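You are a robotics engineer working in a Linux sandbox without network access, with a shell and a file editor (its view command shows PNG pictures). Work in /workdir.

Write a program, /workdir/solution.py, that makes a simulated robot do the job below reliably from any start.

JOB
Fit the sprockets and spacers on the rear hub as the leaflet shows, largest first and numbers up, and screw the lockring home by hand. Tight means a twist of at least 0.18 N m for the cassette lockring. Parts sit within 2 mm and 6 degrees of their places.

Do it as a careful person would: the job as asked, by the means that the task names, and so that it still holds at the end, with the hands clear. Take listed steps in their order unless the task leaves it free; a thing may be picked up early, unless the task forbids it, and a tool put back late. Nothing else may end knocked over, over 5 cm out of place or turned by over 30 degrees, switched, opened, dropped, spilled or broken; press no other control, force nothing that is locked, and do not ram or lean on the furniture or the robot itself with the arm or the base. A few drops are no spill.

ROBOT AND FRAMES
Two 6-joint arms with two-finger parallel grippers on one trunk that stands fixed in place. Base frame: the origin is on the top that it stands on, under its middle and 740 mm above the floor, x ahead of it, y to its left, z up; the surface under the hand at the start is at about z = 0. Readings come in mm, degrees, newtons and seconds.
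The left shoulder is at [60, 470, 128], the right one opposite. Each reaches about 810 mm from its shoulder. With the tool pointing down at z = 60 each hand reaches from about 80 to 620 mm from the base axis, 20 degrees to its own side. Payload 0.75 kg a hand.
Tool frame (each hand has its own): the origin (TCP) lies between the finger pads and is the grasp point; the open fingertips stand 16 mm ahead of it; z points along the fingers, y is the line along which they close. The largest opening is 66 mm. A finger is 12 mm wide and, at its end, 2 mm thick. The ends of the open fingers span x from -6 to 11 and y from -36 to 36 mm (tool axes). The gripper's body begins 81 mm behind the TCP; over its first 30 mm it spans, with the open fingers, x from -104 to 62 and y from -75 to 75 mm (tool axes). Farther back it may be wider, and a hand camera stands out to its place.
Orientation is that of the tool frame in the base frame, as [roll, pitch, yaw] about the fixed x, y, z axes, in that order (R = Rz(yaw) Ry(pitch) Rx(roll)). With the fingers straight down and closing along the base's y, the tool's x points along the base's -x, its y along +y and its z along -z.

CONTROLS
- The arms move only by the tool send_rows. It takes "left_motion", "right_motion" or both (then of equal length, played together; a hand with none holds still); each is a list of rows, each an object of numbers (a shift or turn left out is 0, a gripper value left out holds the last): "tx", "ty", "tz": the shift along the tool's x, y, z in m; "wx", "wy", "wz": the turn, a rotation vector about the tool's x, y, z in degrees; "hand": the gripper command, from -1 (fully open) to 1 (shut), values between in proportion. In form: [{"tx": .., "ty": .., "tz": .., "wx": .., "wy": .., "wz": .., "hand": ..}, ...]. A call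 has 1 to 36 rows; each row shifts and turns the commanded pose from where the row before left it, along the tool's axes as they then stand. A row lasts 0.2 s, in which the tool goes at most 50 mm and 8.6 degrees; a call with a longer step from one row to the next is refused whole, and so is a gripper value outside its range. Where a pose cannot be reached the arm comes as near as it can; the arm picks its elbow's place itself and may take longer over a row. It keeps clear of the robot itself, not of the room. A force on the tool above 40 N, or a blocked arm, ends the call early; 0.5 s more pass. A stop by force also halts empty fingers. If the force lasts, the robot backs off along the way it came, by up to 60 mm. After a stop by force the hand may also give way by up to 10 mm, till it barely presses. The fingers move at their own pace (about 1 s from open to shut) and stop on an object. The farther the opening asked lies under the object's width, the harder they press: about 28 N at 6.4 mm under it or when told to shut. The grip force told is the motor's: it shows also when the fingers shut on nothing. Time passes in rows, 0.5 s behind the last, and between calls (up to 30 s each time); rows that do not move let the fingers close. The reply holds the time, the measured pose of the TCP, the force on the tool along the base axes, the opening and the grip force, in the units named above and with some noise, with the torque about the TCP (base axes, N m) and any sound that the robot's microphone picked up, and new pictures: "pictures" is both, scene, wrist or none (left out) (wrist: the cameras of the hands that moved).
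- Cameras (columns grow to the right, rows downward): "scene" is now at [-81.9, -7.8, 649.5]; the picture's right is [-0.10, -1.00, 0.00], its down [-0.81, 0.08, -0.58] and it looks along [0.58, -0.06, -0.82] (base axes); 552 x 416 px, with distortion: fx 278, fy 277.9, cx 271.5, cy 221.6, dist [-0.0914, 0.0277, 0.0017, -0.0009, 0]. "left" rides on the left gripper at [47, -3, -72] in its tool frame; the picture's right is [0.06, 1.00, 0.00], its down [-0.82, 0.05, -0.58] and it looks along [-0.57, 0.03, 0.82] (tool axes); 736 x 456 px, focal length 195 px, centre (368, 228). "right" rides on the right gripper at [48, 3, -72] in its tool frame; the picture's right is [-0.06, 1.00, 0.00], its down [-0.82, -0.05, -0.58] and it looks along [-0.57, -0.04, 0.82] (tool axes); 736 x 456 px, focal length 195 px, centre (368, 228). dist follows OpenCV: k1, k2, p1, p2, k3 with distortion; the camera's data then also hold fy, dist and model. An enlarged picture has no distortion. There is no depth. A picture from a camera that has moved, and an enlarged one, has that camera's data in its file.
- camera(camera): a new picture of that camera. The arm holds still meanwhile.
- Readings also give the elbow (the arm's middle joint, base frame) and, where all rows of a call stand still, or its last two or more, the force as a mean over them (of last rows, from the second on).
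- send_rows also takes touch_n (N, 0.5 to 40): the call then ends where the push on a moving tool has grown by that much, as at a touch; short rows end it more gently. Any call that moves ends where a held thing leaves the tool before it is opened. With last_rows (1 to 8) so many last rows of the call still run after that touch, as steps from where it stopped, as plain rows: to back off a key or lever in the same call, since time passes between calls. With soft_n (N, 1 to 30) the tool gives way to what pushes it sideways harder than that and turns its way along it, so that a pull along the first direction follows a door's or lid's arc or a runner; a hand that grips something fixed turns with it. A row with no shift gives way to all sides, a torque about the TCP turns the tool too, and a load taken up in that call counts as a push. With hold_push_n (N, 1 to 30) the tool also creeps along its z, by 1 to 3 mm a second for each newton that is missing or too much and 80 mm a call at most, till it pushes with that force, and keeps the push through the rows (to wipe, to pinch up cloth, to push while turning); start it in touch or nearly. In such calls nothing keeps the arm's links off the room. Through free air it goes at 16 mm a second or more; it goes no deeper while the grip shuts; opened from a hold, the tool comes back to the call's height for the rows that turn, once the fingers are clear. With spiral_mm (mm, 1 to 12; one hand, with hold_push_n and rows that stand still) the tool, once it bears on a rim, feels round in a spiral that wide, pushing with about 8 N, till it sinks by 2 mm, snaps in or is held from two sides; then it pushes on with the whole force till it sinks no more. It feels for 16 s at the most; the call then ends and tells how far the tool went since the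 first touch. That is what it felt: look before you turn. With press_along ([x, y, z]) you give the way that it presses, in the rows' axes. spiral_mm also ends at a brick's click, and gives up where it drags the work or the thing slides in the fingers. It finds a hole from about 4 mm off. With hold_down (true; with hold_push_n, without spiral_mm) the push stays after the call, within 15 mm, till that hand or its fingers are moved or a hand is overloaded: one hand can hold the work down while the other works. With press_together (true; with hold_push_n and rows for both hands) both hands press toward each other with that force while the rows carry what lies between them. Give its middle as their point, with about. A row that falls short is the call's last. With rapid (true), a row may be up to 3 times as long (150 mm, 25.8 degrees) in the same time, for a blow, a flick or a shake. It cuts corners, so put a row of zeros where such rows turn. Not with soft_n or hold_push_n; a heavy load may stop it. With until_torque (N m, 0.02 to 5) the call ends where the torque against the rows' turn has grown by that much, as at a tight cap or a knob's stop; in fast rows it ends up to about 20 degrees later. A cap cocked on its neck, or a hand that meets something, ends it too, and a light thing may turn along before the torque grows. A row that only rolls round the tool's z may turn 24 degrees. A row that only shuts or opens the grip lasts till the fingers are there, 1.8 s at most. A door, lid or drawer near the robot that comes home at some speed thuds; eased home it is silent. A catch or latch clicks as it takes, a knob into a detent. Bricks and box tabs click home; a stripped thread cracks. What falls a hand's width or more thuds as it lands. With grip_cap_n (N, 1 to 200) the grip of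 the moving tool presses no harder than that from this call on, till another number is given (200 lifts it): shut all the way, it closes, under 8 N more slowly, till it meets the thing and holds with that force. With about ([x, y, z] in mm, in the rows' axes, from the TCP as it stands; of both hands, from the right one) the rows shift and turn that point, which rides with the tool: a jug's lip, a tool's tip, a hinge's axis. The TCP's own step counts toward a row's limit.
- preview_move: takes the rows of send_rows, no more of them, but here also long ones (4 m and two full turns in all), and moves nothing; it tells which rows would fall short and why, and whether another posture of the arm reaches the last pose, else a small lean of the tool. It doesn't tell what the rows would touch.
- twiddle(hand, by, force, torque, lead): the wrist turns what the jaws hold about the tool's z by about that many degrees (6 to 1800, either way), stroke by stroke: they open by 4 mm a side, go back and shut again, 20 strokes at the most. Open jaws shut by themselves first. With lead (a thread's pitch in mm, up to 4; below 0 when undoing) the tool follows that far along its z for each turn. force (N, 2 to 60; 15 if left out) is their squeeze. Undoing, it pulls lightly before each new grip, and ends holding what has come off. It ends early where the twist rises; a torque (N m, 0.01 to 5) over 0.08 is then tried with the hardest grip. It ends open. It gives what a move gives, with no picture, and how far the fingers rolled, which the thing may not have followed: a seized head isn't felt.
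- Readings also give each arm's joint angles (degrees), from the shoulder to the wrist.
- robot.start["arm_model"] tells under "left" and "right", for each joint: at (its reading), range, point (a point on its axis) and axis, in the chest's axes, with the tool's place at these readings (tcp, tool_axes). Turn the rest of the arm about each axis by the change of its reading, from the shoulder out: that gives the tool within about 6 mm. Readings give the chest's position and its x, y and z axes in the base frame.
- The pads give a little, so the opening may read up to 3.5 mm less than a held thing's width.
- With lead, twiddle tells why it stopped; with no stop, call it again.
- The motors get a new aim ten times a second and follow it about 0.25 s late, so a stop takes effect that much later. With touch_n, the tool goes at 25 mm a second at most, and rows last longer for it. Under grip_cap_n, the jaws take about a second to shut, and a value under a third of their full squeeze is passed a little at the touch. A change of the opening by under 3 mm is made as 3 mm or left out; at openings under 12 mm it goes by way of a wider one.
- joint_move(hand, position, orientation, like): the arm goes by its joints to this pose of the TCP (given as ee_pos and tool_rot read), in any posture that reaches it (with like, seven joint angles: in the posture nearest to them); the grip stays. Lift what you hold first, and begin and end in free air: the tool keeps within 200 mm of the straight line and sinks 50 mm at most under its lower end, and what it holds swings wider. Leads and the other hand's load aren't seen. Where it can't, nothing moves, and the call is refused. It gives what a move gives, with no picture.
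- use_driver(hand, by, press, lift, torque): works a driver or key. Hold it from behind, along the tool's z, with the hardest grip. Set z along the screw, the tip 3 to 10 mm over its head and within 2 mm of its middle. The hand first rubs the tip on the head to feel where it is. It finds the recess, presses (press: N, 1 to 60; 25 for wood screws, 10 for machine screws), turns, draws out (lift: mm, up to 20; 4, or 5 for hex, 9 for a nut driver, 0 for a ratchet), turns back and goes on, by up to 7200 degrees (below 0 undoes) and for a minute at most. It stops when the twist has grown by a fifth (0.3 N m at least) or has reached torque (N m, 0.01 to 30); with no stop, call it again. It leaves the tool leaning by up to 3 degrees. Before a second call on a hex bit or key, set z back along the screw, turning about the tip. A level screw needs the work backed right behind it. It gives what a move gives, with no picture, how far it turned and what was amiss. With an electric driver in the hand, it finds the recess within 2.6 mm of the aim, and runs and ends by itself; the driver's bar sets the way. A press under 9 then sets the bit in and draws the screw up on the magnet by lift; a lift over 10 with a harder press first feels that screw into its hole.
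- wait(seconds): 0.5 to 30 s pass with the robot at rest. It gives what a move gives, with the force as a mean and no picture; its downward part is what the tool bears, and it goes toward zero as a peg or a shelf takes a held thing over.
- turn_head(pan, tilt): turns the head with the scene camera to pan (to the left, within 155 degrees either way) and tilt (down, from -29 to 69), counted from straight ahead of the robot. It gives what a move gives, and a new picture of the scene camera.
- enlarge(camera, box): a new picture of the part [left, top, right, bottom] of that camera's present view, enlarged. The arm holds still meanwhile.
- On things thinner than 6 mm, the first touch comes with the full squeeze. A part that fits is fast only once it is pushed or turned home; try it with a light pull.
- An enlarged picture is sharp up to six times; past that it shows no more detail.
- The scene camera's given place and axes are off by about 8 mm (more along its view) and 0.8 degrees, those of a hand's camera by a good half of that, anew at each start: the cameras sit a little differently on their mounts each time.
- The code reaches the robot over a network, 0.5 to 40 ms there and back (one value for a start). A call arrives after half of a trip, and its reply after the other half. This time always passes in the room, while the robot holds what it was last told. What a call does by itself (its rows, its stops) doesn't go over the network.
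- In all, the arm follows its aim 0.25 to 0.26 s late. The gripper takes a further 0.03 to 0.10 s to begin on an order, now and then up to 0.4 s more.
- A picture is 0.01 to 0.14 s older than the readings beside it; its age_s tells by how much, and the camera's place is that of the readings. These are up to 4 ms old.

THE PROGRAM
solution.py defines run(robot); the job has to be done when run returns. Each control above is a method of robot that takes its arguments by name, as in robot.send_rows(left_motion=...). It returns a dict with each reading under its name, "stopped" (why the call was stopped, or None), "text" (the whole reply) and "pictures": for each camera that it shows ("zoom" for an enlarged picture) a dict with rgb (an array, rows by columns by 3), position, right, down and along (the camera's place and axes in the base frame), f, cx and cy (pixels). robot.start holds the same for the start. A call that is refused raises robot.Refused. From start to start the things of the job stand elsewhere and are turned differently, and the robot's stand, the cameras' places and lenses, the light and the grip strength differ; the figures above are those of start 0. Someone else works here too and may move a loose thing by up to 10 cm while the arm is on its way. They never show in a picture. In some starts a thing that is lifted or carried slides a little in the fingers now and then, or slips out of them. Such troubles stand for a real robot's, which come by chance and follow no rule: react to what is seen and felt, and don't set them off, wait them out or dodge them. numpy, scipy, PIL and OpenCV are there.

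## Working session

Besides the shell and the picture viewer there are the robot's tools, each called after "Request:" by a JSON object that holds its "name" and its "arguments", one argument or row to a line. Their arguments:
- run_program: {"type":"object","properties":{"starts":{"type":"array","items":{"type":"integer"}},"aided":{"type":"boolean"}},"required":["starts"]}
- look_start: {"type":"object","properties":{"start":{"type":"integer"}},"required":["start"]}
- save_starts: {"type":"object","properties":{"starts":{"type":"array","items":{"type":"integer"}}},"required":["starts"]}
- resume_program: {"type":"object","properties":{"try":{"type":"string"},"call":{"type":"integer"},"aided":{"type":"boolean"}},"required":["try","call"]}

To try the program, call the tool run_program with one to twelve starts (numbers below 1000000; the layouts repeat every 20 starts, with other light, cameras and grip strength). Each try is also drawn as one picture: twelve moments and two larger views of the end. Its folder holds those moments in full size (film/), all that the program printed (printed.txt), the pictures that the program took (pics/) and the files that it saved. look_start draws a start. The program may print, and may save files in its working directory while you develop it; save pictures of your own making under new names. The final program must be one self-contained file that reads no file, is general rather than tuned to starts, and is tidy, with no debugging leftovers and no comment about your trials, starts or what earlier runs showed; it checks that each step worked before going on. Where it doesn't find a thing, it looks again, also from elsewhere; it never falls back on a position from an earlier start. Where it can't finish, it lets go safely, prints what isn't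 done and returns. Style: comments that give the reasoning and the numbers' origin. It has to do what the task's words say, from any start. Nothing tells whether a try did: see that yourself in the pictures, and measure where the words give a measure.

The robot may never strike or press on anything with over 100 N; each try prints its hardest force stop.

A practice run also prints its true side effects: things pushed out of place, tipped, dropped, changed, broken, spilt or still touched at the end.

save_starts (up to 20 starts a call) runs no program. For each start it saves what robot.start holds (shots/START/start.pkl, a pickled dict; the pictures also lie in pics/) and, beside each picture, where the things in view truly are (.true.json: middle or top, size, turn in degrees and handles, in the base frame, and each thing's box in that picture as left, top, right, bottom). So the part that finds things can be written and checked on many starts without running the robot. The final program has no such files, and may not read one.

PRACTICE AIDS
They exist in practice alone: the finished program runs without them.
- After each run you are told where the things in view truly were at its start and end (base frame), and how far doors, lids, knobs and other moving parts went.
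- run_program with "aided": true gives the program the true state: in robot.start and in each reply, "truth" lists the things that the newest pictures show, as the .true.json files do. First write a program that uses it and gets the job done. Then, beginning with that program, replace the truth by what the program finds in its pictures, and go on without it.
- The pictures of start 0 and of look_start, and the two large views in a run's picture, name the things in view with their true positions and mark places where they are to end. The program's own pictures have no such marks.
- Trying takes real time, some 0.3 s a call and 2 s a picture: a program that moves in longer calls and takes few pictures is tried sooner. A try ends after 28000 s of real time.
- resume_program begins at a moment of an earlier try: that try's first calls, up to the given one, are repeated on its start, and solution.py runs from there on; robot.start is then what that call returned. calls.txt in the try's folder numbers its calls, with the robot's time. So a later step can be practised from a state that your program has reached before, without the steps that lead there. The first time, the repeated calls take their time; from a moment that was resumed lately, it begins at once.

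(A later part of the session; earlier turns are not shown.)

Request:
{"name": "run_program", "arguments": {
  "starts": [36,40,42,49,51,55],
  "aided": true
}}

```text
start 36: the program ran to its end; ended at 686 s after 379 calls; force stops 0; side effects: none; picture: runs/054_start36/film.png
truly, at the start (base frame, mm): sprocket cluster middle [385.0, 195.0, 54.0], turned -90.0 degrees; spacer ring middle [260.0, 245.0, 50.0], turned -90.0 degrees; seventeen-tooth sprocket middle [400.0, -195.0, 49.0], turned -90.0 degrees; spacer ring middle [260.0, 177.0, 50.0], turned -90.0 degrees; fifteen-tooth sprocket middle [275.0, -95.0, 49.0], turned -90.0 degrees; spacer ring middle [260.0, 109.0, 50.0], turned -90.0 degrees; thirteen-tooth sprocket middle [395.0, -90.0, 49.0], turned -90.0 degrees; collared sprocket middle [275.0, -190.0, 51.0], turned -90.0 degrees; cassette lockring middle [258.0, 20.0, 37.0], turned -90.0 degrees; rear hub middle [370.0, 20.0, 92.0], turned -90.0 degrees; cassette work board middle [340.0, 20.0, 26.0], turned -90.0 degrees; cassette leaflet middle [609.0, 47.0, 133.0], turned -85.0 degrees
truly, at the end (base frame, mm): sprocket cluster middle [371.0, 22.0, 128.0], turned -90.0 degrees; seventeen-tooth sprocket middle [371.0, 21.0, 138.0], turned -90.0 degrees; spacer ring middle [371.0, 21.0, 140.0], turned -101.0 degrees; fifteen-tooth sprocket middle [371.0, 22.0, 143.0], turned -90.0 degrees; spacer ring middle [370.0, 21.0, 135.0], turned -102.0 degrees; thirteen-tooth sprocket middle [371.0, 21.0, 148.0], turned -91.0 degrees; collared sprocket middle [371.0, 21.0, 151.0], turned -92.0 degrees; cassette lockring middle [371.0, 21.0, 155.0], turned 109.0 degrees; rear hub middle [371.0, 21.0, 92.0], turned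 -90.0 degrees; cassette work board middle [340.0, 20.0, 26.0], turned -90.0 degrees; cassette leaflet middle [609.0, 47.0, 133.0], turned -85.0 degrees
379 DONE

start 40: the program ran to its end; ended at 868 s after 461 calls; force stops 0; side effects: none; picture: runs/054_start40/film.png
truly, at the start (base frame, mm): sprocket cluster middle [385.0, 195.0, 54.0], turned -90.0 degrees; spacer ring middle [260.0, 245.0, 50.0], turned -90.0 degrees; seventeen-tooth sprocket middle [400.0, -195.0, 49.0], turned -90.0 degrees; spacer ring middle [260.0, 177.0, 50.0], turned -90.0 degrees; fifteen-tooth sprocket middle [275.0, -95.0, 49.0], turned -90.0 degrees; spacer ring middle [260.0, 109.0, 50.0], turned -90.0 degrees; thirteen-tooth sprocket middle [395.0, -90.0, 49.0], turned -90.0 degrees; collared sprocket middle [275.0, -190.0, 51.0], turned -90.0 degrees; cassette lockring middle [258.0, 20.0, 37.0], turned -90.0 degrees; rear hub middle [370.0, 20.0, 92.0], turned -90.0 degrees; cassette work board middle [340.0, 20.0, 26.0], turned -90.0 degrees; cassette leaflet middle [609.0, 77.0, 133.0], turned -84.0 degrees
truly, at the end (base frame, mm): sprocket cluster middle [370.0, 20.0, 128.0], turned -91.0 degrees; spacer ring middle [370.0, 20.0, 145.0], turned -102.0 degrees; seventeen-tooth sprocket middle [370.0, 20.0, 138.0], turned -91.0 degrees; spacer ring middle [370.0, 20.0, 140.0], turned -103.0 degrees; fifteen-tooth sprocket middle [370.0, 20.0, 143.0], turned -92.0 degrees; spacer ring middle [370.0, 20.0, 135.0], turned -102.0 degrees; thirteen-tooth sprocket middle [370.0, 20.0, 148.0], turned -92.0 degrees; collared sprocket middle [370.0, 20.0, 151.0], turned -92.0 degrees; cassette lockring middle [370.0, 20.0, 155.0], turned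 -170.0 degrees; rear hub middle [370.0, 20.0, 92.0], turned -91.0 degrees; cassette work board middle [340.0, 20.0, 26.0], turned -90.0 degrees; cassette leaflet middle [609.0, 77.0, 133.0], turned -84.0 degrees
461 DONE

start 42: the program ran to its end; ended at 701 s after 388 calls; force stops 0; side effects: none; picture: runs/054_start42/film.png
truly, at the start (base frame, mm): sprocket cluster middle [285.0, 195.0, 54.0], turned -90.0 degrees; spacer ring middle [160.0, 245.0, 50.0], turned -90.0 degrees; seventeen-tooth sprocket middle [300.0, -195.0, 49.0], turned -90.0 degrees; spacer ring middle [160.0, 177.0, 50.0], turned -90.0 degrees; fifteen-tooth sprocket middle [175.0, -95.0, 49.0], turned -90.0 degrees; spacer ring middle [160.0, 109.0, 50.0], turned -90.0 degrees; thirteen-tooth sprocket middle [295.0, -90.0, 49.0], turned -90.0 degrees; collared sprocket middle [175.0, -190.0, 51.0], turned -90.0 degrees; cassette lockring middle [158.0, 20.0, 37.0], turned -90.0 degrees; rear hub middle [270.0, 20.0, 92.0], turned -90.0 degrees; cassette leaflet middle [515.0, 39.0, 133.0], turned -98.0 degrees; cassette work board middle [240.0, 20.0, 26.0], turned -90.0 degrees
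truly, at the end (base frame, mm): sprocket cluster middle [270.0, 21.0, 128.0], turned -90.0 degrees; spacer ring middle [270.0, 21.0, 145.0], turned -116.0 degrees; seventeen-tooth sprocket middle [270.0, 21.0, 138.0], turned -91.0 degrees; spacer ring middle [270.0, 21.0, 140.0], turned -112.0 degrees; fifteen-tooth sprocket middle [270.0, 21.0, 143.0], turned -91.0 degrees; spacer ring middle [270.0, 21.0, 135.0], turned -113.0 degrees; thirteen-tooth sprocket middle [270.0, 21.0, 148.0], turned -92.0 degrees; collared sprocket middle [270.0, 21.0, 151.0], turned -92.0 degrees; cassette lockring middle [270.0, 21.0, 155.0], turned 101.0 degrees; rear hub middle [270.0, 21.0, 92.0], turned -90.0 degrees; cassette work board middle [240.0, 20.0, 26.0], turned -90.0 degrees; cassette leaflet middle [515.0, 39.0, 133.0], turned -98.0 degrees; spares tin middle [560.0, -465.0, 28.0], turned -96.0 degrees; abrasives box middle [560.0, 505.0, 35.0], turned -86.0 degrees
388 DONE

start 49: the program ran to its end; ended at 666 s after 378 calls; force stops 0; side effects: none; picture: runs/054_start49/film.png
truly, at the start (base frame, mm): sprocket cluster middle [335.0, 195.0, 54.0], turned -90.0 degrees; spacer ring middle [210.0, 245.0, 50.0], turned -90.0 degrees; seventeen-tooth sprocket middle [350.0, -195.0, 49.0], turned -90.0 degrees; spacer ring middle [210.0, 177.0, 50.0], turned -90.0 degrees; fifteen-tooth sprocket middle [225.0, -95.0, 49.0], turned -90.0 degrees; spacer ring middle [210.0, 109.0, 50.0], turned -90.0 degrees; thirteen-tooth sprocket middle [345.0, -90.0, 49.0], turned -90.0 degrees; collared sprocket middle [225.0, -190.0, 51.0], turned -90.0 degrees; cassette lockring middle [208.0, 20.0, 37.0], turned -90.0 degrees; rear hub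 middle [320.0, 20.0, 92.0], turned -90.0 degrees; cassette work board middle [290.0, 20.0, 26.0], turned -90.0 degrees; cassette leaflet middle [554.0, -27.0, 133.0], turned -85.0 degrees
truly, at the end (base frame, mm): sprocket cluster middle [321.0, 21.0, 128.0], turned -89.0 degrees; spacer ring middle [321.0, 21.0, 145.0], turned -106.0 degrees; seventeen-tooth sprocket middle [321.0, 21.0, 138.0], turned -90.0 degrees; spacer ring middle [321.0, 21.0, 140.0], turned -106.0 degrees; fifteen-tooth sprocket middle [321.0, 21.0, 143.0], turned -91.0 degrees; spacer ring middle [321.0, 21.0, 135.0], turned -105.0 degrees; thirteen-tooth sprocket middle [321.0, 21.0, 148.0], turned -92.0 degrees; collared sprocket middle [321.0, 21.0, 151.0], turned -92.0 degrees; cassette lockring middle [321.0, 21.0, 155.0], turned 112.0 degrees; rear hub middle [321.0, 21.0, 92.0], turned -90.0 degrees; cassette work board middle [290.0, 20.0, 26.0], turned -90.0 degrees; cassette leaflet middle [554.0, -27.0, 133.0], turned -85.0 degrees; spares tin middle [610.0, -465.0, 28.0], turned -96.0 degrees
378 DONE

start 51: the program ran to its end; ended at 908 s after 476 calls; force stops 0; side effects: none; picture: runs/054_start51/film.png
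truly, at the start (base frame, mm): sprocket cluster middle [285.0, 245.0, 54.0], turned -90.0 degrees; spacer ring middle [160.0, 295.0, 50.0], turned -90.0 degrees; seventeen-tooth sprocket middle [300.0, -145.0, 49.0], turned -90.0 degrees; spacer ring middle [160.0, 227.0, 50.0], turned -90.0 degrees; fifteen-tooth sprocket middle [175.0, -45.0, 49.0], turned -90.0 degrees; spacer ring middle [160.0, 159.0, 50.0], turned -90.0 degrees; thirteen-tooth sprocket middle [295.0, -40.0, 49.0], turned -90.0 degrees; collared sprocket middle [175.0, -140.0, 51.0], turned -90.0 degrees; cassette lockring middle [158.0, 70.0, 37.0], turned -90.0 degrees; rear hub middle [270.0, 70.0, 92.0], turned -90.0 degrees; cassette work board middle [240.0, 70.0, 26.0], turned -90.0 degrees; cassette leaflet middle [535.0, 35.0, 133.0], turned -85.0 degrees
truly, at the end (base frame, mm): sprocket cluster middle [270.0, 71.0, 128.0], turned -90.0 degrees; spacer ring middle [270.0, 71.0, 145.0], turned -116.0 degrees; seventeen-tooth sprocket middle [270.0, 71.0, 138.0], turned -90.0 degrees; spacer ring middle [270.0, 71.0, 140.0], turned -108.0 degrees; fifteen-tooth sprocket middle [270.0, 71.0, 143.0], turned -91.0 degrees; spacer ring middle [270.0, 71.0, 135.0], turned -108.0 degrees; thirteen-tooth sprocket middle [270.0, 71.0, 148.0], turned -91.0 degrees; collared sprocket middle [270.0, 71.0, 151.0], turned -91.0 degrees; cassette lockring middle [270.0, 71.0, 155.0], turned -40.0 degrees; rear hub middle [270.0, 71.0, 92.0], turned -90.0 degrees; cassette work board middle [240.0, 70.0, 26.0], turned -90.0 degrees; spares tin middle [560.0, -415.0, 28.0], turned -96.0 degrees; cassette leaflet middle [535.0, 35.0, 133.0], turned -85.0 degrees; abrasives box middle [560.0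, 555.0, 35.0], turned -86.0 degrees
476 DONE

start 55: the program ran to its end; ended at 805 s after 461 calls; force stops 0; side effects: none; picture: runs/054_start55/film.png
truly, at the start (base frame, mm): sprocket cluster middle [385.0, 195.0, 54.0], turned -90.0 degrees; spacer ring middle [260.0, 245.0, 50.0], turned -90.0 degrees; seventeen-tooth sprocket middle [400.0, -195.0, 49.0], turned -90.0 degrees; spacer ring middle [260.0, 177.0, 50.0], turned -90.0 degrees; fifteen-tooth sprocket middle [275.0, -95.0, 49.0], turned -90.0 degrees; spacer ring middle [260.0, 109.0, 50.0], turned -90.0 degrees; thirteen-tooth sprocket middle [395.0, -90.0, 49.0], turned -90.0 degrees; collared sprocket middle [275.0, -190.0, 51.0], turned -90.0 degrees; cassette lockring middle [258.0, 20.0, 37.0], turned -90.0 degrees; rear hub middle [370.0, 20.0, 92.0], turned -90.0 degrees; cassette work board middle [340.0, 20.0, 26.0], turned -90.0 degrees; cassette leaflet middle [658.0, -58.0, 133.0], turned -92.0 degrees
truly, at the end (base frame, mm): sprocket cluster middle [370.0, 21.0, 128.0], turned -91.0 degrees; spacer ring middle [370.0, 20.0, 145.0], turned -103.0 degrees; seventeen-tooth sprocket middle [370.0, 20.0, 138.0], turned -91.0 degrees; spacer ring middle [370.0, 20.0, 140.0], turned -106.0 degrees; fifteen-tooth sprocket middle [370.0, 20.0, 143.0], turned -91.0 degrees; spacer ring middle [370.0, 20.0, 135.0], turned -103.0 degrees; thirteen-tooth sprocket middle [370.0, 20.0, 148.0], turned -92.0 degrees; collared sprocket middle [370.0, 20.0, 151.0], turned -92.0 degrees; cassette lockring middle [370.0, 20.0, 155.0], turned 109.0 degrees; rear hub middle [370.0, 20.0, 92.0], turned -91.0 degrees; cassette work board middle [340.0, 20.0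, 26.0], turned -90.0 degrees
461 DONE
```

```bash
cd /workdir && cat dev/stat.py && python3 dev/stat.py 054; for d in runs/054*; do echo $d; grep "TROUBLE\|FAILED\|free:\|t180\|not settled\|Error\|pressed home" $d/lines.txt | cut -c1-170 | head -40; done
```

```text
import sys,glob,re
for d in sorted(sum([glob.glob(f'/workdir/runs/{r}*') for r in sys.argv[1:]],[])):
    T=open(d+'/lines.txt').read(); out=[]
    for b in T.split('== ')[1:]:
        name=b.split()[0]; mv=[[float(x) for x in m.split()] for m in re.findall(r'moved \[([^\]]*)\]',b.split(' grip: ')[-1])]
        n=b.count(' attempt ')+b.count(' down '); z=re.findall(r' on +\[\S+ \S+ (\S+)',b); g=b.count(' grip: ')
        sl=max([max(map(abs,m[:3])) for m in mv[:2]] or [0])
        out.append('%s:%s%d(%s)%s%s'%(name[:2],'g%d,'%g if g>1 else '',n,z[-1][:4] if z else b.count(' turned '),'!%.1f'%sl if sl>.9 else '','T'*b.count('TROUBLE')))
    print(d[14:],' '.join(out),T.strip().split('\n')[-1][4:70])
054_start36 sp:1(-6.3) fi:1(-6.6) 17:1(-3.7) se:1(-4.4) 15:1(-8.0) th:1(-4.5)!1.0 13:1(-3.5) co:1(-3.4) lo:1(10)!3.2T DONE
054_start40 sp:1(-4.7) fi:1(-9.0) 17:1(-5.0) se:1(-8.0) 15:1(-8.3) th:1(-4.3) 13:1(-3.5) co:2(-3.4) lo:1(10)T DONE
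054_start42 sp:1(-4.8) fi:1(-7.4) 17:1(-6.3) se:1(-7.7)!1.0 15:1(-7.3) th:1(-5.5) 13:1(-3.6) co:1(-3.1) lo:g3,1(10)TT DONE
054_start49 sp:1(-4.7) fi:1(-6.4) 17:1(-5.0) se:1(-7.7) 15:1(-2.8) th:1(-2.8) 13:1(-2.1) co:1(-2.9) lo:1(10) DONE
054_start51 sp:1(-6.5) fi:1(-9.2) 17:1(-6.6) se:1(-7.2) 15:g2,1(-7.4)T th:1(-4.4) 13:1(-3.7) co:1(-2.9) lo:g2,1(11)T DONE
054_start55 sp:1(-5.4) fi:1(-5.3) 17:g2,2(-7.6)T se:1(-8.1) 15:1(-5.0)!3.2 th:1(-4.3) 13:1(-3.9) co:1(-3.9) lo:1(10) DONE
runs/054_start36
286 TROUBLE the fingers have missed the lockring
287   free: the left arm cannot reach that far
runs/054_start40
358    not settled [ 0.52 -0.13 -2.12] [ 6.5 -9.3  2.3]
372    not settled [-0.2   0.65 -4.86] [  8.7 -11.9   4.1]
436 TROUBLE the fingers have missed the lockring
437   free: the left arm cannot reach that far
runs/054_start42
262 TROUBLE the left arm was stopped: stopped in row 5 (left hand): the held thing left the tool; the commanded pose is now the measured one
283 TROUBLE the lockring sits badly in the fingers
runs/054_start49
279    not settled [0.61 0.25 0.38] [ 6.7 -9.9  3.3]
runs/054_start51
158 TROUBLE the right arm was stopped: stopped in row 8 (right hand): the held thing left the tool; the commanded pose is now the measured one
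160 --  15-tooth sprocket TRUE (-11 -119 31 y112 t180)
162  anyhow   [34.80 -5.84 144.68 | -35.1 -15.2 130.2] sh 0.15 False TRUE (-11 -119 31 y112 t180)
165  anyhow   [27.36 -2.85 144.83 | -18.7 24.7 -88.5] sh 0.18 False TRUE (-11 -119 31 y112 t180)
171  anyhow   [-9.32 -119.24 31.14 | -0.4 1.4 -8.4] sh 0.99 True TRUE (-11 -119 31 y112 t180)
174  anyhow   [-10.20 -118.58 30.81 | -0.3 1.0 159.8] sh 0.76 False TRUE (-11 -119 31 y112 t180)
177    not settled [0.75 0.56 2.33] [ 0.3  1.3 10.8]
192    not settled [0.56 0.1  0.1 ] [1.8 4.2 8.7]
194 --  15-tooth sprocket TRUE (-65 -116 49 y-48 t180)
204  anyhow   [-65.01 -116.50 49.03 | 0.0 0.0 -48.5] sh 0.90 True TRUE (-65 -116 49 y-48 t180)
374 TROUBLE the left arm was stopped: stopped in row 5 (left hand): the held thing left the tool; the commanded pose is now the measured one
runs/054_start55
115 TROUBLE the 17-tooth sprocket does not go on
148    not settled [0.03 0.43 1.04] [4.2 3.4 4.4]
353    not settled [-0.73 -0.79  1.74] [-3.3  3.6 -3.2]
```

```bash
cd /workdir && sed -n '/== *lockring/,$p' runs/054_start36/lines.txt | cut -c1-170 | head -40; echo ......; sed -n '/== *lockring/,$p' runs/054_start40/lines.txt | cut -c1-150 | tail -75
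```

```text
259 ==  lockring TRUE (-82 0 37 y0 t0)
262  located  [-81.38 0.47 29.98 | 0.0 0.2 -0.0] sh 0.83
267  held     [-81.34 0.14 30.23 | -0.2 -0.2 -0.0] sh 0.83 moved [ 0.04 -0.32  0.23 -0.18 -0.17 -0.  ] 37.7
267    grip: depth 1.0 tilt 0.2 37.7
270  held     [-82.08 2.10 166.65 | 0.6 0.2 0.4] sh 0.81 moved [ 0.14 -0.13 -3.21  0.36  0.09  0.35] 37.6
273  held     [31.42 1.33 159.33 | -0.5 0.1 60.1] sh 0.87 moved [ 0.32 -0.23 -0.13 -0.07  0.28  0.  ] 37.6
275   down  [-0.85 -0.55 -1.44 | -0.1 -0.1 -0.2] [  7.3 -11.2   7.8]
276   turned  -160 [  7.1 -13.2   8.9] [0.4, 0.31, 0.04] 37.6
279 --  lockring TRUE (31 1 158 y257 t0)
280  hub      [31.19 0.76 152.99 | -0.0 0.0 -0.0] sh 0.21
280  ring     [31.25 0.74 151.56 | -0.1 0.1 0.0] sh 0.86
285   grip  [ 30.83   0.77 163.32]
286 TROUBLE the fingers have missed the lockring
287   free: the left arm cannot reach that far
288 --  lockring TRUE (31 1 158 y258 t0)
290  hub      [31.64 1.04 153.00 | 0.0 0.0 -0.0] sh 0.41
290  SEATED   [31.36 0.85 151.08 | -0.4 0.2 -0.0] sh 0.83 147
294   grip  [ 31.47   0.23 160.07]
296   turned  -160 [ -7.6  11.7 -12.1] [-0.29, -0.26, 0.02] 37.6
299 --  lockring TRUE (31 1 157 y98 t0)
300  hub      [31.53 0.80 153.00 | 0.0 -0.0 0.1] sh 0.43
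300  ring     [31.25 0.74 151.02 | -0.0 0.1 0.0] sh 0.88
300   grip  [ 30.96   0.49 161.62]
302   turned  -159 [-2.1  3.  -0.3] [-0.04, 0.05, 0.07] 37.8
305 --  lockring TRUE (31 1 157 y-61 t0)
306  hub      [31.71 1.06 152.99 | -0.0 0.0 0.0] sh 0.48
306  ring     [31.42 0.86 150.57 | 0.0 -0.0 0.0] sh 0.88
307   grip  [ 31.94   0.61 161.12]
309   turned  -159 [ 4.5 -8.5  4.9] [0.03, -0.03, 0.05] 37.7
312 --  lockring TRUE (31 1 156 y139 t0)
313  hub      [31.70 0.75 153.00 | 0.0 0.0 0.1] sh 0.46
313  ring     [31.36 0.69 150.14 | 0.0 0.0 0.0] sh 0.88
314   grip  [ 31.92   1.44 160.28]
316   turned  -159 [ 5.2 -6.1  6.4] [-0.04, -0.05, 0.03] 37.4
319 --  lockring TRUE (31 1 156 y-21 t0)
320  hub      [31.46 0.79 153.00 | 0.0 -0.0 0.0] sh 0.24
320  ring     [31.41 0.70 149.66 | 0.0 -0.1 0.0] sh 0.88
321   grip  [ 30.97   1.15 160.24]
323   turned  -160 [-7.6 11.6 -0.5] [-0.41, -0.33, 0.05] 37.7
326 --  lockring TRUE (31 1 155 y180 t0)
......
344   grip  [ 30.43   0.71 161.  ]
346   turned  -159 [  7.4 -11.7   5.1] [0.2, 0.07, 0.07] 37.4
349 --  lockring TRUE (31 1 157 y13 t0)
350  hub      [31.38 0.57 153.00 | 0.0 0.0 0.0] sh 0.40
350  ring     [31.20 0.51 150.39 | -0.2 -0.2 0.0] sh 0.84
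358    not settled [ 0.52 -0.13 -2.12] [ 6.5 -9.3  2.3]
358   grip  [ 31.71   0.39 158.27]
360   turned  -160 [-7.   9.3 -8.8] [-0.38, -0.25, 0.02] 37.7
363 --  lockring TRUE (31 1 156 y214 t0)
364  hub      [31.19 0.69 153.00 | 0.0 0.0 -0.0] sh 0.43
364  ring     [31.01 0.66 149.91 | -0.2 -0.4 0.0] sh 0.87
372    not settled [-0.2   0.65 -4.86] [  8.7 -11.9   4.1]
372   grip  [ 30.82   1.3  155.05]
374   turned  -160 [-6.8 10.  -9.1] [-0.43, -0.28, 0.05] 37.7
377 --  lockring TRUE (31 1 156 y53 t0)
378  hub      [31.09 0.94 152.99 | -0.0 0.0 -0.0] sh 0.41
378  ring     [30.87 0.73 149.35 | -0.2 -0.2 0.0] sh 0.82
378   grip  [ 30.68   0.39 159.17]
380   turned  -160 [-8.  12.4 -4.1] [-0.39, -0.29, 0.01] 37.6
383 --  lockring TRUE (31 1 155 y254 t0)
384  hub      [31.24 0.91 152.99 | -0.0 0.0 0.1] sh 0.49
384  ring     [30.92 0.83 149.08 | -0.1 -0.1 0.0] sh 0.80
390   grip  [ 31.41   1.51 159.44]
392   turned  -160 [ 3.7 -6.4  6.5] [0.03, -0.03, 0.06] 37.6
395 --  lockring TRUE (31 1 155 y94 t0)
396  hub      [30.15 -0.37 152.99 | 0.0 0.0 0.2] sh 0.45
396  ring     [31.29 0.28 146.99 | -0.2 -0.4 0.0] sh 0.82
400   grip  [ 32.21   0.59 156.98]
402   stop    -124 [ 3.9 -7.3  3.6] [0.01, 0.05, -0.25] 37.7
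404   pull   3 [-7.8 12.9 -0.7] [ 29.7   -1.55 154.62]
405   pull   5 [-8.3 12.8 -4.1] [ 29.75  -1.64 154.78]
406   pull   7 [ 10.2 -15.6   2.6] [ 29.78  -1.85 155.2 ]
407   pull   9 [ -9.   14.  -15.7] [ 29.65  -0.47 155.75]
409   passed -154 None [ 1.8 -1.6 -0.1] [ 27.92  -1.67 156.95]
410   tight  -155 [0.22, 0.09, 0.2] [ 4.5 -7.5  5.1] 37.7
410   turned  -155 [ 4.5 -7.5  5.1] [0.22, 0.09, 0.2] 37.7
413 --  lockring TRUE (30 1 155 y-63 t0)
414  hub      [30.29 -0.16 153.00 | 0.0 0.0 -0.2] sh 0.48
414  ring     [29.99 -0.29 148.21 | -0.1 -0.2 0.0] sh 0.82
416   grip  [ 30.83  -0.14 157.26]
418   stop    -11 [ 5.4 -5.   2.5] [0.2, 0.2, -0.29] 37.6
420   pull   3 [-6.8 11.1 -1.3] [ 30.61   0.4  158.58]
421   pull   5 [-7.3 11.5 -2.8] [ 30.5    0.35 158.74]
422   pull   7 [-6.2  9.3 -8. ] [ 30.39   0.28 158.86]
423   passed -5 stopped in row 4 (left hand): the torque grew by the amount asked; the commanded pose is now the measured one [  7.9 -11.    8.6] [ 30
424   tight  -7 [0.1, 0.02, 0.24] [ 4.3 -8.3  4.8] 37.6
425   tight  -10 [0.1, 0.03, 0.28] [ 3.6 -6.7  5. ] 37.6
426   tight  -14 [0.18, 0.05, 0.3] [  6.7 -11.4   7.7] 37.6
427   tight  -18 [-0.13, -0.27, 0.38] [-7.4  7.7 -0.8] 37.6
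428   tight  -22 [-0.28, 0.05, 0.37] [ 2.  -2.1  0.7] 37.6
428   turned  -22 [ 2.  -2.1  0.7] [-0.28, 0.05, 0.37] 37.6
431 --  lockring TRUE (30 1 155 y-83 t0)
432  hub      [30.51 0.07 152.99 | -0.0 0.0 -0.2] sh 0.60
432  ring     [30.17 -0.24 148.23 | -0.3 -0.1 0.0] sh 0.84
435   grip  [ 30.94  -0.29 159.42]
436 TROUBLE the fingers have missed the lockring
437   free: the left arm cannot reach that far
438 --  lockring TRUE (30 0 155 y-83 t0)
440  hub      [30.03 -0.56 153.00 | 0.0 0.0 -0.2] sh 0.69
440  SEATED   [29.96 -0.64 147.77 | -0.7 0.1 0.0] sh 0.84 147
443   grip  [ 30.49  -1.37 157.95]
445   stop    -3 [ 5.7 -6.6  5.8] [0.05, 0.13, -0.31] 37.7
447   pull   3 [-3.7  6.7  0.6] [ 29.93  -0.25 158.49]
448   pull   5 [-5.5  8.6  0.3] [ 29.86  -0.37 158.64]
449   pull   7 [-7.9 13.5 -4.8] [ 29.92  -0.48 158.8 ]
450   pull   9 [-7.7 13.2 -5.3] [ 29.78  -0.67 159.15]
451   passed 5 stopped in row 4 (left hand): the torque grew by the amount asked; the commanded pose is now the measured one [ 0.7 -2.   1.4] [ 29.99 
452   tight  3 [-0.21, -0.18, 0.29] [-8.5 11.7 -1.6] 37.7
453   tight  -1 [0.12, -0.01, 0.31] [ 3.5 -6.5  3.3] 37.6
454   tight  -5 [-0.16, -0.19, 0.36] [-7.4 10.4 -1.5] 37.6
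454   turned  -5 [-7.4 10.4 -1.5] [-0.16, -0.19, 0.36] 37.6
457 --  lockring TRUE (30 0 155 y-80 t0)
458  hub      [30.64 -0.61 152.99 | -0.0 0.0 -0.2] sh 0.53
458  ring     [30.37 -0.85 148.12 | -0.2 -0.1 0.0] sh 0.85
461 DONE
```

```bash
cd /workdir && awk '$1>=150 && $1<=275' runs/054_start51/lines.txt | cut -c1-190 | grep -v "press "; for s in 36 42 49 51 55; do echo $s; grep " tight \| turned \| stop " runs/054_start$s/lines.txt | tail -16 | cut -c1-110; done
```

```text
154  held     [-64.06 -114.11 49.78 | 0.0 0.5 0.1] sh 0.90 moved [ 0.39 -0.46  1.78  0.05  0.54  0.07] 61.7
154    grip: depth 1.3 tilt 0.8 61.7
157  held     [-63.42 -116.63 184.79 | 0.1 0.7 0.3] sh 0.70 moved [-0.22 -0.24  0.1   0.36 -0.14  0.09] 61.7
158 TROUBLE the right arm was stopped: stopped in row 8 (right hand): the held thing left the tool; the commanded pose is now the measured one
160 --  15-tooth sprocket TRUE (-11 -119 31 y112 t180)
162  hub      [31.57 -0.46 153.01 | 0.0 -0.0 0.0] sh 0.51
162  SEATED   [31.48 -0.52 145.04 | 0.2 0.3 0.0] sh 0.06 142
162  anyhow   [34.80 -5.84 144.68 | -35.1 -15.2 130.2] sh 0.15 False TRUE (-11 -119 31 y112 t180)
165  hub      [32.96 0.10 152.99 | -0.0 0.0 -0.1] sh 0.78
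165  SEATED   [33.19 -0.19 154.70 | 0.1 -1.4 -0.0] sh 0.13 142
165  anyhow   [27.36 -2.85 144.83 | -18.7 24.7 -88.5] sh 0.18 False TRUE (-11 -119 31 y112 t180)
167    change [ -10. -115.] 103
167    change [  2. -70.] 44
167    change [  11. -157.] 35
167    change [  35. -103.] 33
171   number 0.000 at 45, in view 1.00
171  anyhow   [-9.32 -119.24 31.14 | -0.4 1.4 -8.4] sh 0.99 True TRUE (-11 -119 31 y112 t180)
171   stray grip right [-3.81 -23.87 13.07 | 0.0 177.0 180.0] heading 15 merit 1.6 False
174   number 0.032 at 177, in view 0.77
174  anyhow   [-10.20 -118.58 30.81 | -0.3 1.0 159.8] sh 0.76 False TRUE (-11 -119 31 y112 t180)
177    not settled [0.75 0.56 2.33] [ 0.3  1.3 10.8]
178   taken 14.2 [ 1.5  1.3 11.4] [1.67 -0.35 -2.06 | 0.2 0.3 -0.0]
180  held     [-11.05 -121.20 48.36 | -1.9 1.5 159.2] sh 0.58 moved [-1.25 -0.32  0.46  1.29  0.47 -0.65] 14.2
184  held     [-63.58 -113.57 77.97 | 0.1 -0.3 -0.5] sh 0.61 moved [-0.14 -0.21  0.12  0.01 -0.09 -0.23] 14.2
192    not settled [0.56 0.1  0.1 ] [1.8 4.2 8.7]
192   put back [-65.00 -115.00 52.00 | 0.0 0.0 0.0] [-0.24 -0.42 2.72 | -0.3 -0.3 -0.2]
194 --  15-tooth sprocket TRUE (-65 -116 49 y-48 t180)
199  located  [-63.98 -114.53 50.08 | 0.1 0.3 -0.4] sh 0.81
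199   number 0.000 at -44, in view 1.00
199   stray grip left [-7.51 0.00 10.43 | 0.0 152.0 180.0] heading 15 merit 1.4 False
204   number 0.009 at 85, in view 1.00
204  anyhow   [-65.01 -116.50 49.03 | 0.0 0.0 -48.5] sh 0.90 True TRUE (-65 -116 49 y-48 t180)
207   taken 61.8 [-0.6 -8.4  7.1] [-0.92 0.53 0.41 | -0.3 0.6 0.4]
209  held     [-63.98 -114.19 68.53 | 0.5 0.7 -48.2] sh 0.82 moved [ 0.56 -0.46  0.08 -0.07 -0.01 -0.36] 61.8
214  held     [54.80 -47.11 300.71 | -90.2 -3.4 -177.5] sh 0.69 moved [-0.01  0.09 -0.3   0.04  0.11 -0.06] 61.8
214   meeting [54.72 -45.11 300.70 | 89.7 3.3 1.8] [ 45.17  16.91 113.18 128.8   82.22  11.28] [-3.81 -23.87 13.07 | 0.0 177.0 180.0]
220  offered  [55.28 -41.89 300.86 | 90.3 4.6 2.2] sh 0.78 [ 0.68  0.17 -3.2   0.65  0.78 -0.34] [ 49.69   2.57 116.45 114.16  47.09 143.14]
220   number 0.000 at 45, in view 0.76
223   passed 15.1 [-2.9 -5.3 -0.9] [ 5.3 -5.1 -3.3]
228  held     [56.87 -40.72 301.02 | 90.3 4.1 0.8] sh 0.81 moved [ 1.64  0.17 -1.09  0.03 -0.31 -1.11] 15.1
233  held     [-65.89 -113.12 78.94 | -0.0 0.4 0.1] sh 0.68 moved [ 0.06  0.34 -0.09 -0.27  0.61 -0.18] 15.0
235   put back [-65.00 -115.00 52.00 | 0.0 0.0 0.0] [-0.05 0.42 4.40 | 0.1 0.2 -0.1]
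237 --  15-tooth sprocket TRUE (-65 -116 49 y0 t0)
241  located  [-64.46 -114.97 49.92 | -0.0 0.3 -0.4] sh 0.96
241   number 0.122 at -0, in view 1.00
247  held     [-64.04 -114.32 49.95 | -0.1 0.6 0.5] sh 0.94 moved [ 0.42  0.65  1.95 -0.1   0.61  0.91] 61.7
247    grip: depth 1.1 tilt 0.8 61.7
250  held     [-64.36 -117.25 184.05 | -0.4 0.6 0.4] sh 0.76 moved [ 0.01  0.09 -0.07  0.11 -0.14  0.07] 61.7
252   attempt 
254  held     [29.82 -0.74 162.84 | 4.2 -5.7 -0.1] sh 0.87 moved [-0.19  0.14  0.13  0.13  0.32  0.02] 61.7
254  hub      [32.35 0.66 152.99 | -0.0 0.0 -0.0] sh 0.96
258  held     [32.29 1.08 146.91 | -0.9 -1.4 0.3] sh 0.35 moved [-0.37  0.24  1.27 -0.87 -1.31  0.46] 61.7
258   on [0.23 0.20 -7.46 | -0.1 -0.0 -0.2]
260 --  15-tooth sprocket TRUE (30 1 143 y0 t0)
262  hub      [32.42 -0.02 153.01 | -0.0 0.0 0.0] sh 0.77
262  SEATED   [32.23 0.17 142.23 | -0.2 0.7 0.3] sh 0.49 142
264 ==  third spacer TRUE (-80 225 50 y0 t0) (30 1 140 y-17 t0) (30 0 135 y-18 t0)
267  located  [-79.51 225.38 47.66 | -0.0 0.1 -0.0] sh 0.84
273  held     [-79.42 225.14 47.63 | -0.5 0.5 -0.0] sh 0.81 moved [ 0.1  -0.24 -0.37 -0.45  0.53 -0.  ] 40.2
273    grip: depth 0.4 tilt 0.8 40.2
36
323   turned  -160 [-7.6 11.6 -0.5] [-0.41, -0.33, 0.05] 37.7
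329   turned  -159 [-2.5  3.9  1. ] [-0.4, -0.19, 0.06] 37.7
338   turned  -159 [  6.1 -11.1   0.8] [0.32, 0.16, 0.22] 37.4
346   stop    -7 [-6.7 10.7 -9.6] [-0.44, -0.26, -0.22] 37.7
351   tight  -4 [-0.35, -0.26, 0.21] [-6.3  9.4 -7.9] 37.7
352   tight  -8 [0.36, 0.1, 0.25] [  6.5 -10.9   8.4] 37.7
353   tight  -12 [-0.39, -0.21, 0.27] [-7.8 10.9 -7.9] 37.7
354   tight  -15 [-0.32, -0.24, 0.3] [-8.1 10.4 -8.1] 37.7
355   tight  -19 [-0.24, -0.12, 0.38] [-7.   9.8 -7.9] 37.6
356   tight  -23 [-0.11, -0.21, 0.37] [-6.9  8.1 -8.2] 37.6
356   turned  -23 [-6.9  8.1 -8.2] [-0.11, -0.21, 0.37] 37.6
362   stop    -2 [-6.  10.7 -2.7] [-0.43, -0.23, -0.33] 37.4
369   tight  3 [-0.41, -0.31, 0.4] [-6.1  8.7 -1.3] 37.5
370   tight  -1 [0.16, 0.03, 0.45] [ 5.7 -9.4  7.3] 37.5
371   tight  -5 [0.22, 0.15, 0.39] [ 7.1 -9.5  8.7] 37.6
371   turned  -5 [ 7.1 -9.5  8.7] [0.22, 0.15, 0.39] 37.6
42
333   turned  -160 [ 1.5 -3.7  3.9] [0.14, 0.16, 0.06] 37.5
339   turned  -159 [-2.2  2.1  0.3] [-0.33, -0.16, 0.0] 37.8
346   turned  -159 [-2.4  2.8  2. ] [-0.24, -0.06, 0.06] 37.8
353   turned  -158 [-1.2  1.1  3.8] [-0.08, 0.04, 0.19] 37.5
359   stop    -6 [-1.6  6.6 -0.1] [-0.38, -0.02, -0.23] 37.5
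363   tight  -4 [-0.26, -0.03, 0.23] [-1.9  3.1 -0.6] 37.5
364   tight  -8 [-0.29, -0.03, 0.27] [-0.4  1.7  0.1] 37.5
365   tight  -11 [-0.36, -0.04, 0.3] [-2.8  5.3  0.3] 37.5
366   tight  -15 [0.07, 0.12, 0.37] [ 1.4 -5.9  4.8] 37.5
367   tight  -19 [-0.32, -0.03, 0.36] [-3.3  4.5  0.4] 37.5
367   turned  -19 [-3.3  4.5  0.4] [-0.32, -0.03, 0.36] 37.5
373   stop    -3 [-2.   6.2 -0.4] [-0.4, -0.06, -0.36] 37.5
379   tight  3 [-0.2, -0.02, 0.32] [-3.5  4.2  0. ] 37.5
380   tight  -1 [-0.29, -0.07, 0.37] [-2.8  3.9  0. ] 37.5
381   tight  -5 [-0.07, -0.15, 0.41] [-0.9  0.1  0.1] 37.5
381   turned  -5 [-0.9  0.1  0.1] [-0.07, -0.15, 0.41] 37.5
49
345   tight  -6 [0.24, 0.14, 0.22] [ 3.  -7.1  6.3] 37.9
346   tight  -10 [-0.17, -0.15, 0.27] [-2.4  3.6 -5. ] 37.7
347   tight  -14 [-0.13, -0.23, 0.27] [-3.9  7.5 -6.7] 37.7
348   tight  -17 [-0.1, -0.13, 0.32] [-2.5  2.5 -2.9] 37.7
349   tight  -22 [-0.28, -0.13, 0.24] [-6.1  9.1 -7.2] 37.7
350   tight  -26 [0.01, 0.11, 0.19] [ 0.7 -1.5  0.1] 37.7
351   tight  -29 [-0.01, 0.09, 0.32] [ 1.9 -5.3  3.1] 37.7
352   tight  -33 [0.18, 0.09, 0.35] [ 2.9 -5.6  7.1] 37.9
352   turned  -33 [ 2.9 -5.6  7.1] [0.18, 0.09, 0.35] 37.9
361   stop    -2 [-1.7  3.4  1. ] [-0.14, -0.03, -0.17] 37.9
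367   tight  0 [-0.21, -0.2, 0.23] [-4.7  5.7 -1.1] 37.7
368   tight  -3 [0.02, -0.07, 0.32] [-0.3 -1.2  1.5] 37.9
369   tight  -7 [0.26, 0.09, 0.35] [ 1.9 -3.9  4.3] 37.7
370   tight  -12 [-0.03, -0.02, 0.24] [-3.4  3.1  0.2] 37.7
371   tight  -15 [-0.09, -0.05, 0.32] [-6.9  9.5 -0.7] 37.4
371   turned  -15 [-6.9  9.5 -0.7] [-0.09, -0.05, 0.32] 37.4
51
437   tight  -149 [0.12, 0.09, 0.34] [ 0.8 -1.9  1.9] 37.8
438   tight  -153 [0.02, -0.06, 0.26] [-0.2 -1.   0.2] 37.8
439   tight  -157 [-0.15, -0.05, 0.17] [-2.3  2.9 -2.3] 37.8
439   turned  -157 [-2.3  2.9 -2.3] [-0.15, -0.05, 0.17] 37.8
445   stop    -2 [-0.2  0.5 -0.2] [-0.19, 0.0, -0.22] 37.8
450   tight  2 [-0.3, -0.09, 0.3] [-1.4  2.  -5.7] 37.7
451   tight  -1 [-0.12, -0.08, 0.37] [-1.  -0.9  0.1] 37.8
452   tight  -6 [-0.11, 0.05, 0.33] [ 2.  -4.9  0.6] 37.8
452   turned  -6 [ 2.  -4.9  0.6] [-0.11, 0.05, 0.33] 37.8
460   stop    -2 [-0.3  1.7  0.7] [-0.09, 0.07, -0.26] 37.8
465   tight  0 [0.01, 0.0, 0.31] [ 0.5 -0.8 -0.6] 37.6
466   tight  -3 [0.06, 0.0, 0.39] [ 0.5 -1.7  1.8] 37.7
467   tight  -9 [-0.06, -0.08, 0.26] [-0.9 -0.5  1.3] 37.5
468   tight  -12 [-0.13, -0.11, 0.26] [-2.8  3.5 -0.6] 37.5
469   tight  -16 [0.31, 0.16, 0.37] [ 0.5 -4.3  6.4] 37.4
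469   turned  -16 [ 0.5 -4.3  6.4] [0.31, 0.16, 0.37] 37.4
55
403   turned  -159 [ 4.6 -7.2  6. ] [0.18, 0.06, 0.04] 37.6
411   turned  -159 [ 4.3 -6.5  9.9] [0.23, 0.22, 0.16] 37.2
422   stop    -10 [-7.9 11.  -3.4] [-0.25, -0.21, -0.23] 37.6
428   tight  -6 [0.21, 0.16, 0.2] [  5.5 -10.6   7.5] 37.6
429   tight  -9 [0.06, 0.1, 0.27] [ 1.1 -1.8  1.2] 37.6
430   tight  -13 [0.11, 0.18, 0.23] [ 4.5 -7.5  7.2] 37.6
431   tight  -17 [0.17, 0.04, 0.33] [ 5.2 -8.8  7.1] 37.6
432   tight  -21 [0.21, 0.06, 0.38] [  6.3 -10.    7.5] 37.6
433   tight  -24 [-0.18, -0.1, 0.4] [-6.1  6.5 -1.2] 37.6
433   turned  -24 [-6.1  6.5 -1.2] [-0.18, -0.1, 0.4] 37.6
443   stop    -5 [-6.6  9.1 -1.4] [-0.19, -0.14, -0.34] 37.6
450   tight  -0 [0.1, 0.14, 0.28] [ 6.6 -9.3  7.7] 37.6
451   tight  -4 [-0.2, -0.17, 0.39] [-5.5  6.  -0.3] 37.6
452   tight  -8 [-0.28, -0.16, 0.38] [-5.9  6.1 -1.8] 37.6
453   tight  -11 [0.29, 0.17, 0.43] [ 4.7 -9.8  8.1] 37.6
453   turned  -11 [ 4.7 -9.8  8.1] [0.29, 0.17, 0.43] 37.6
```

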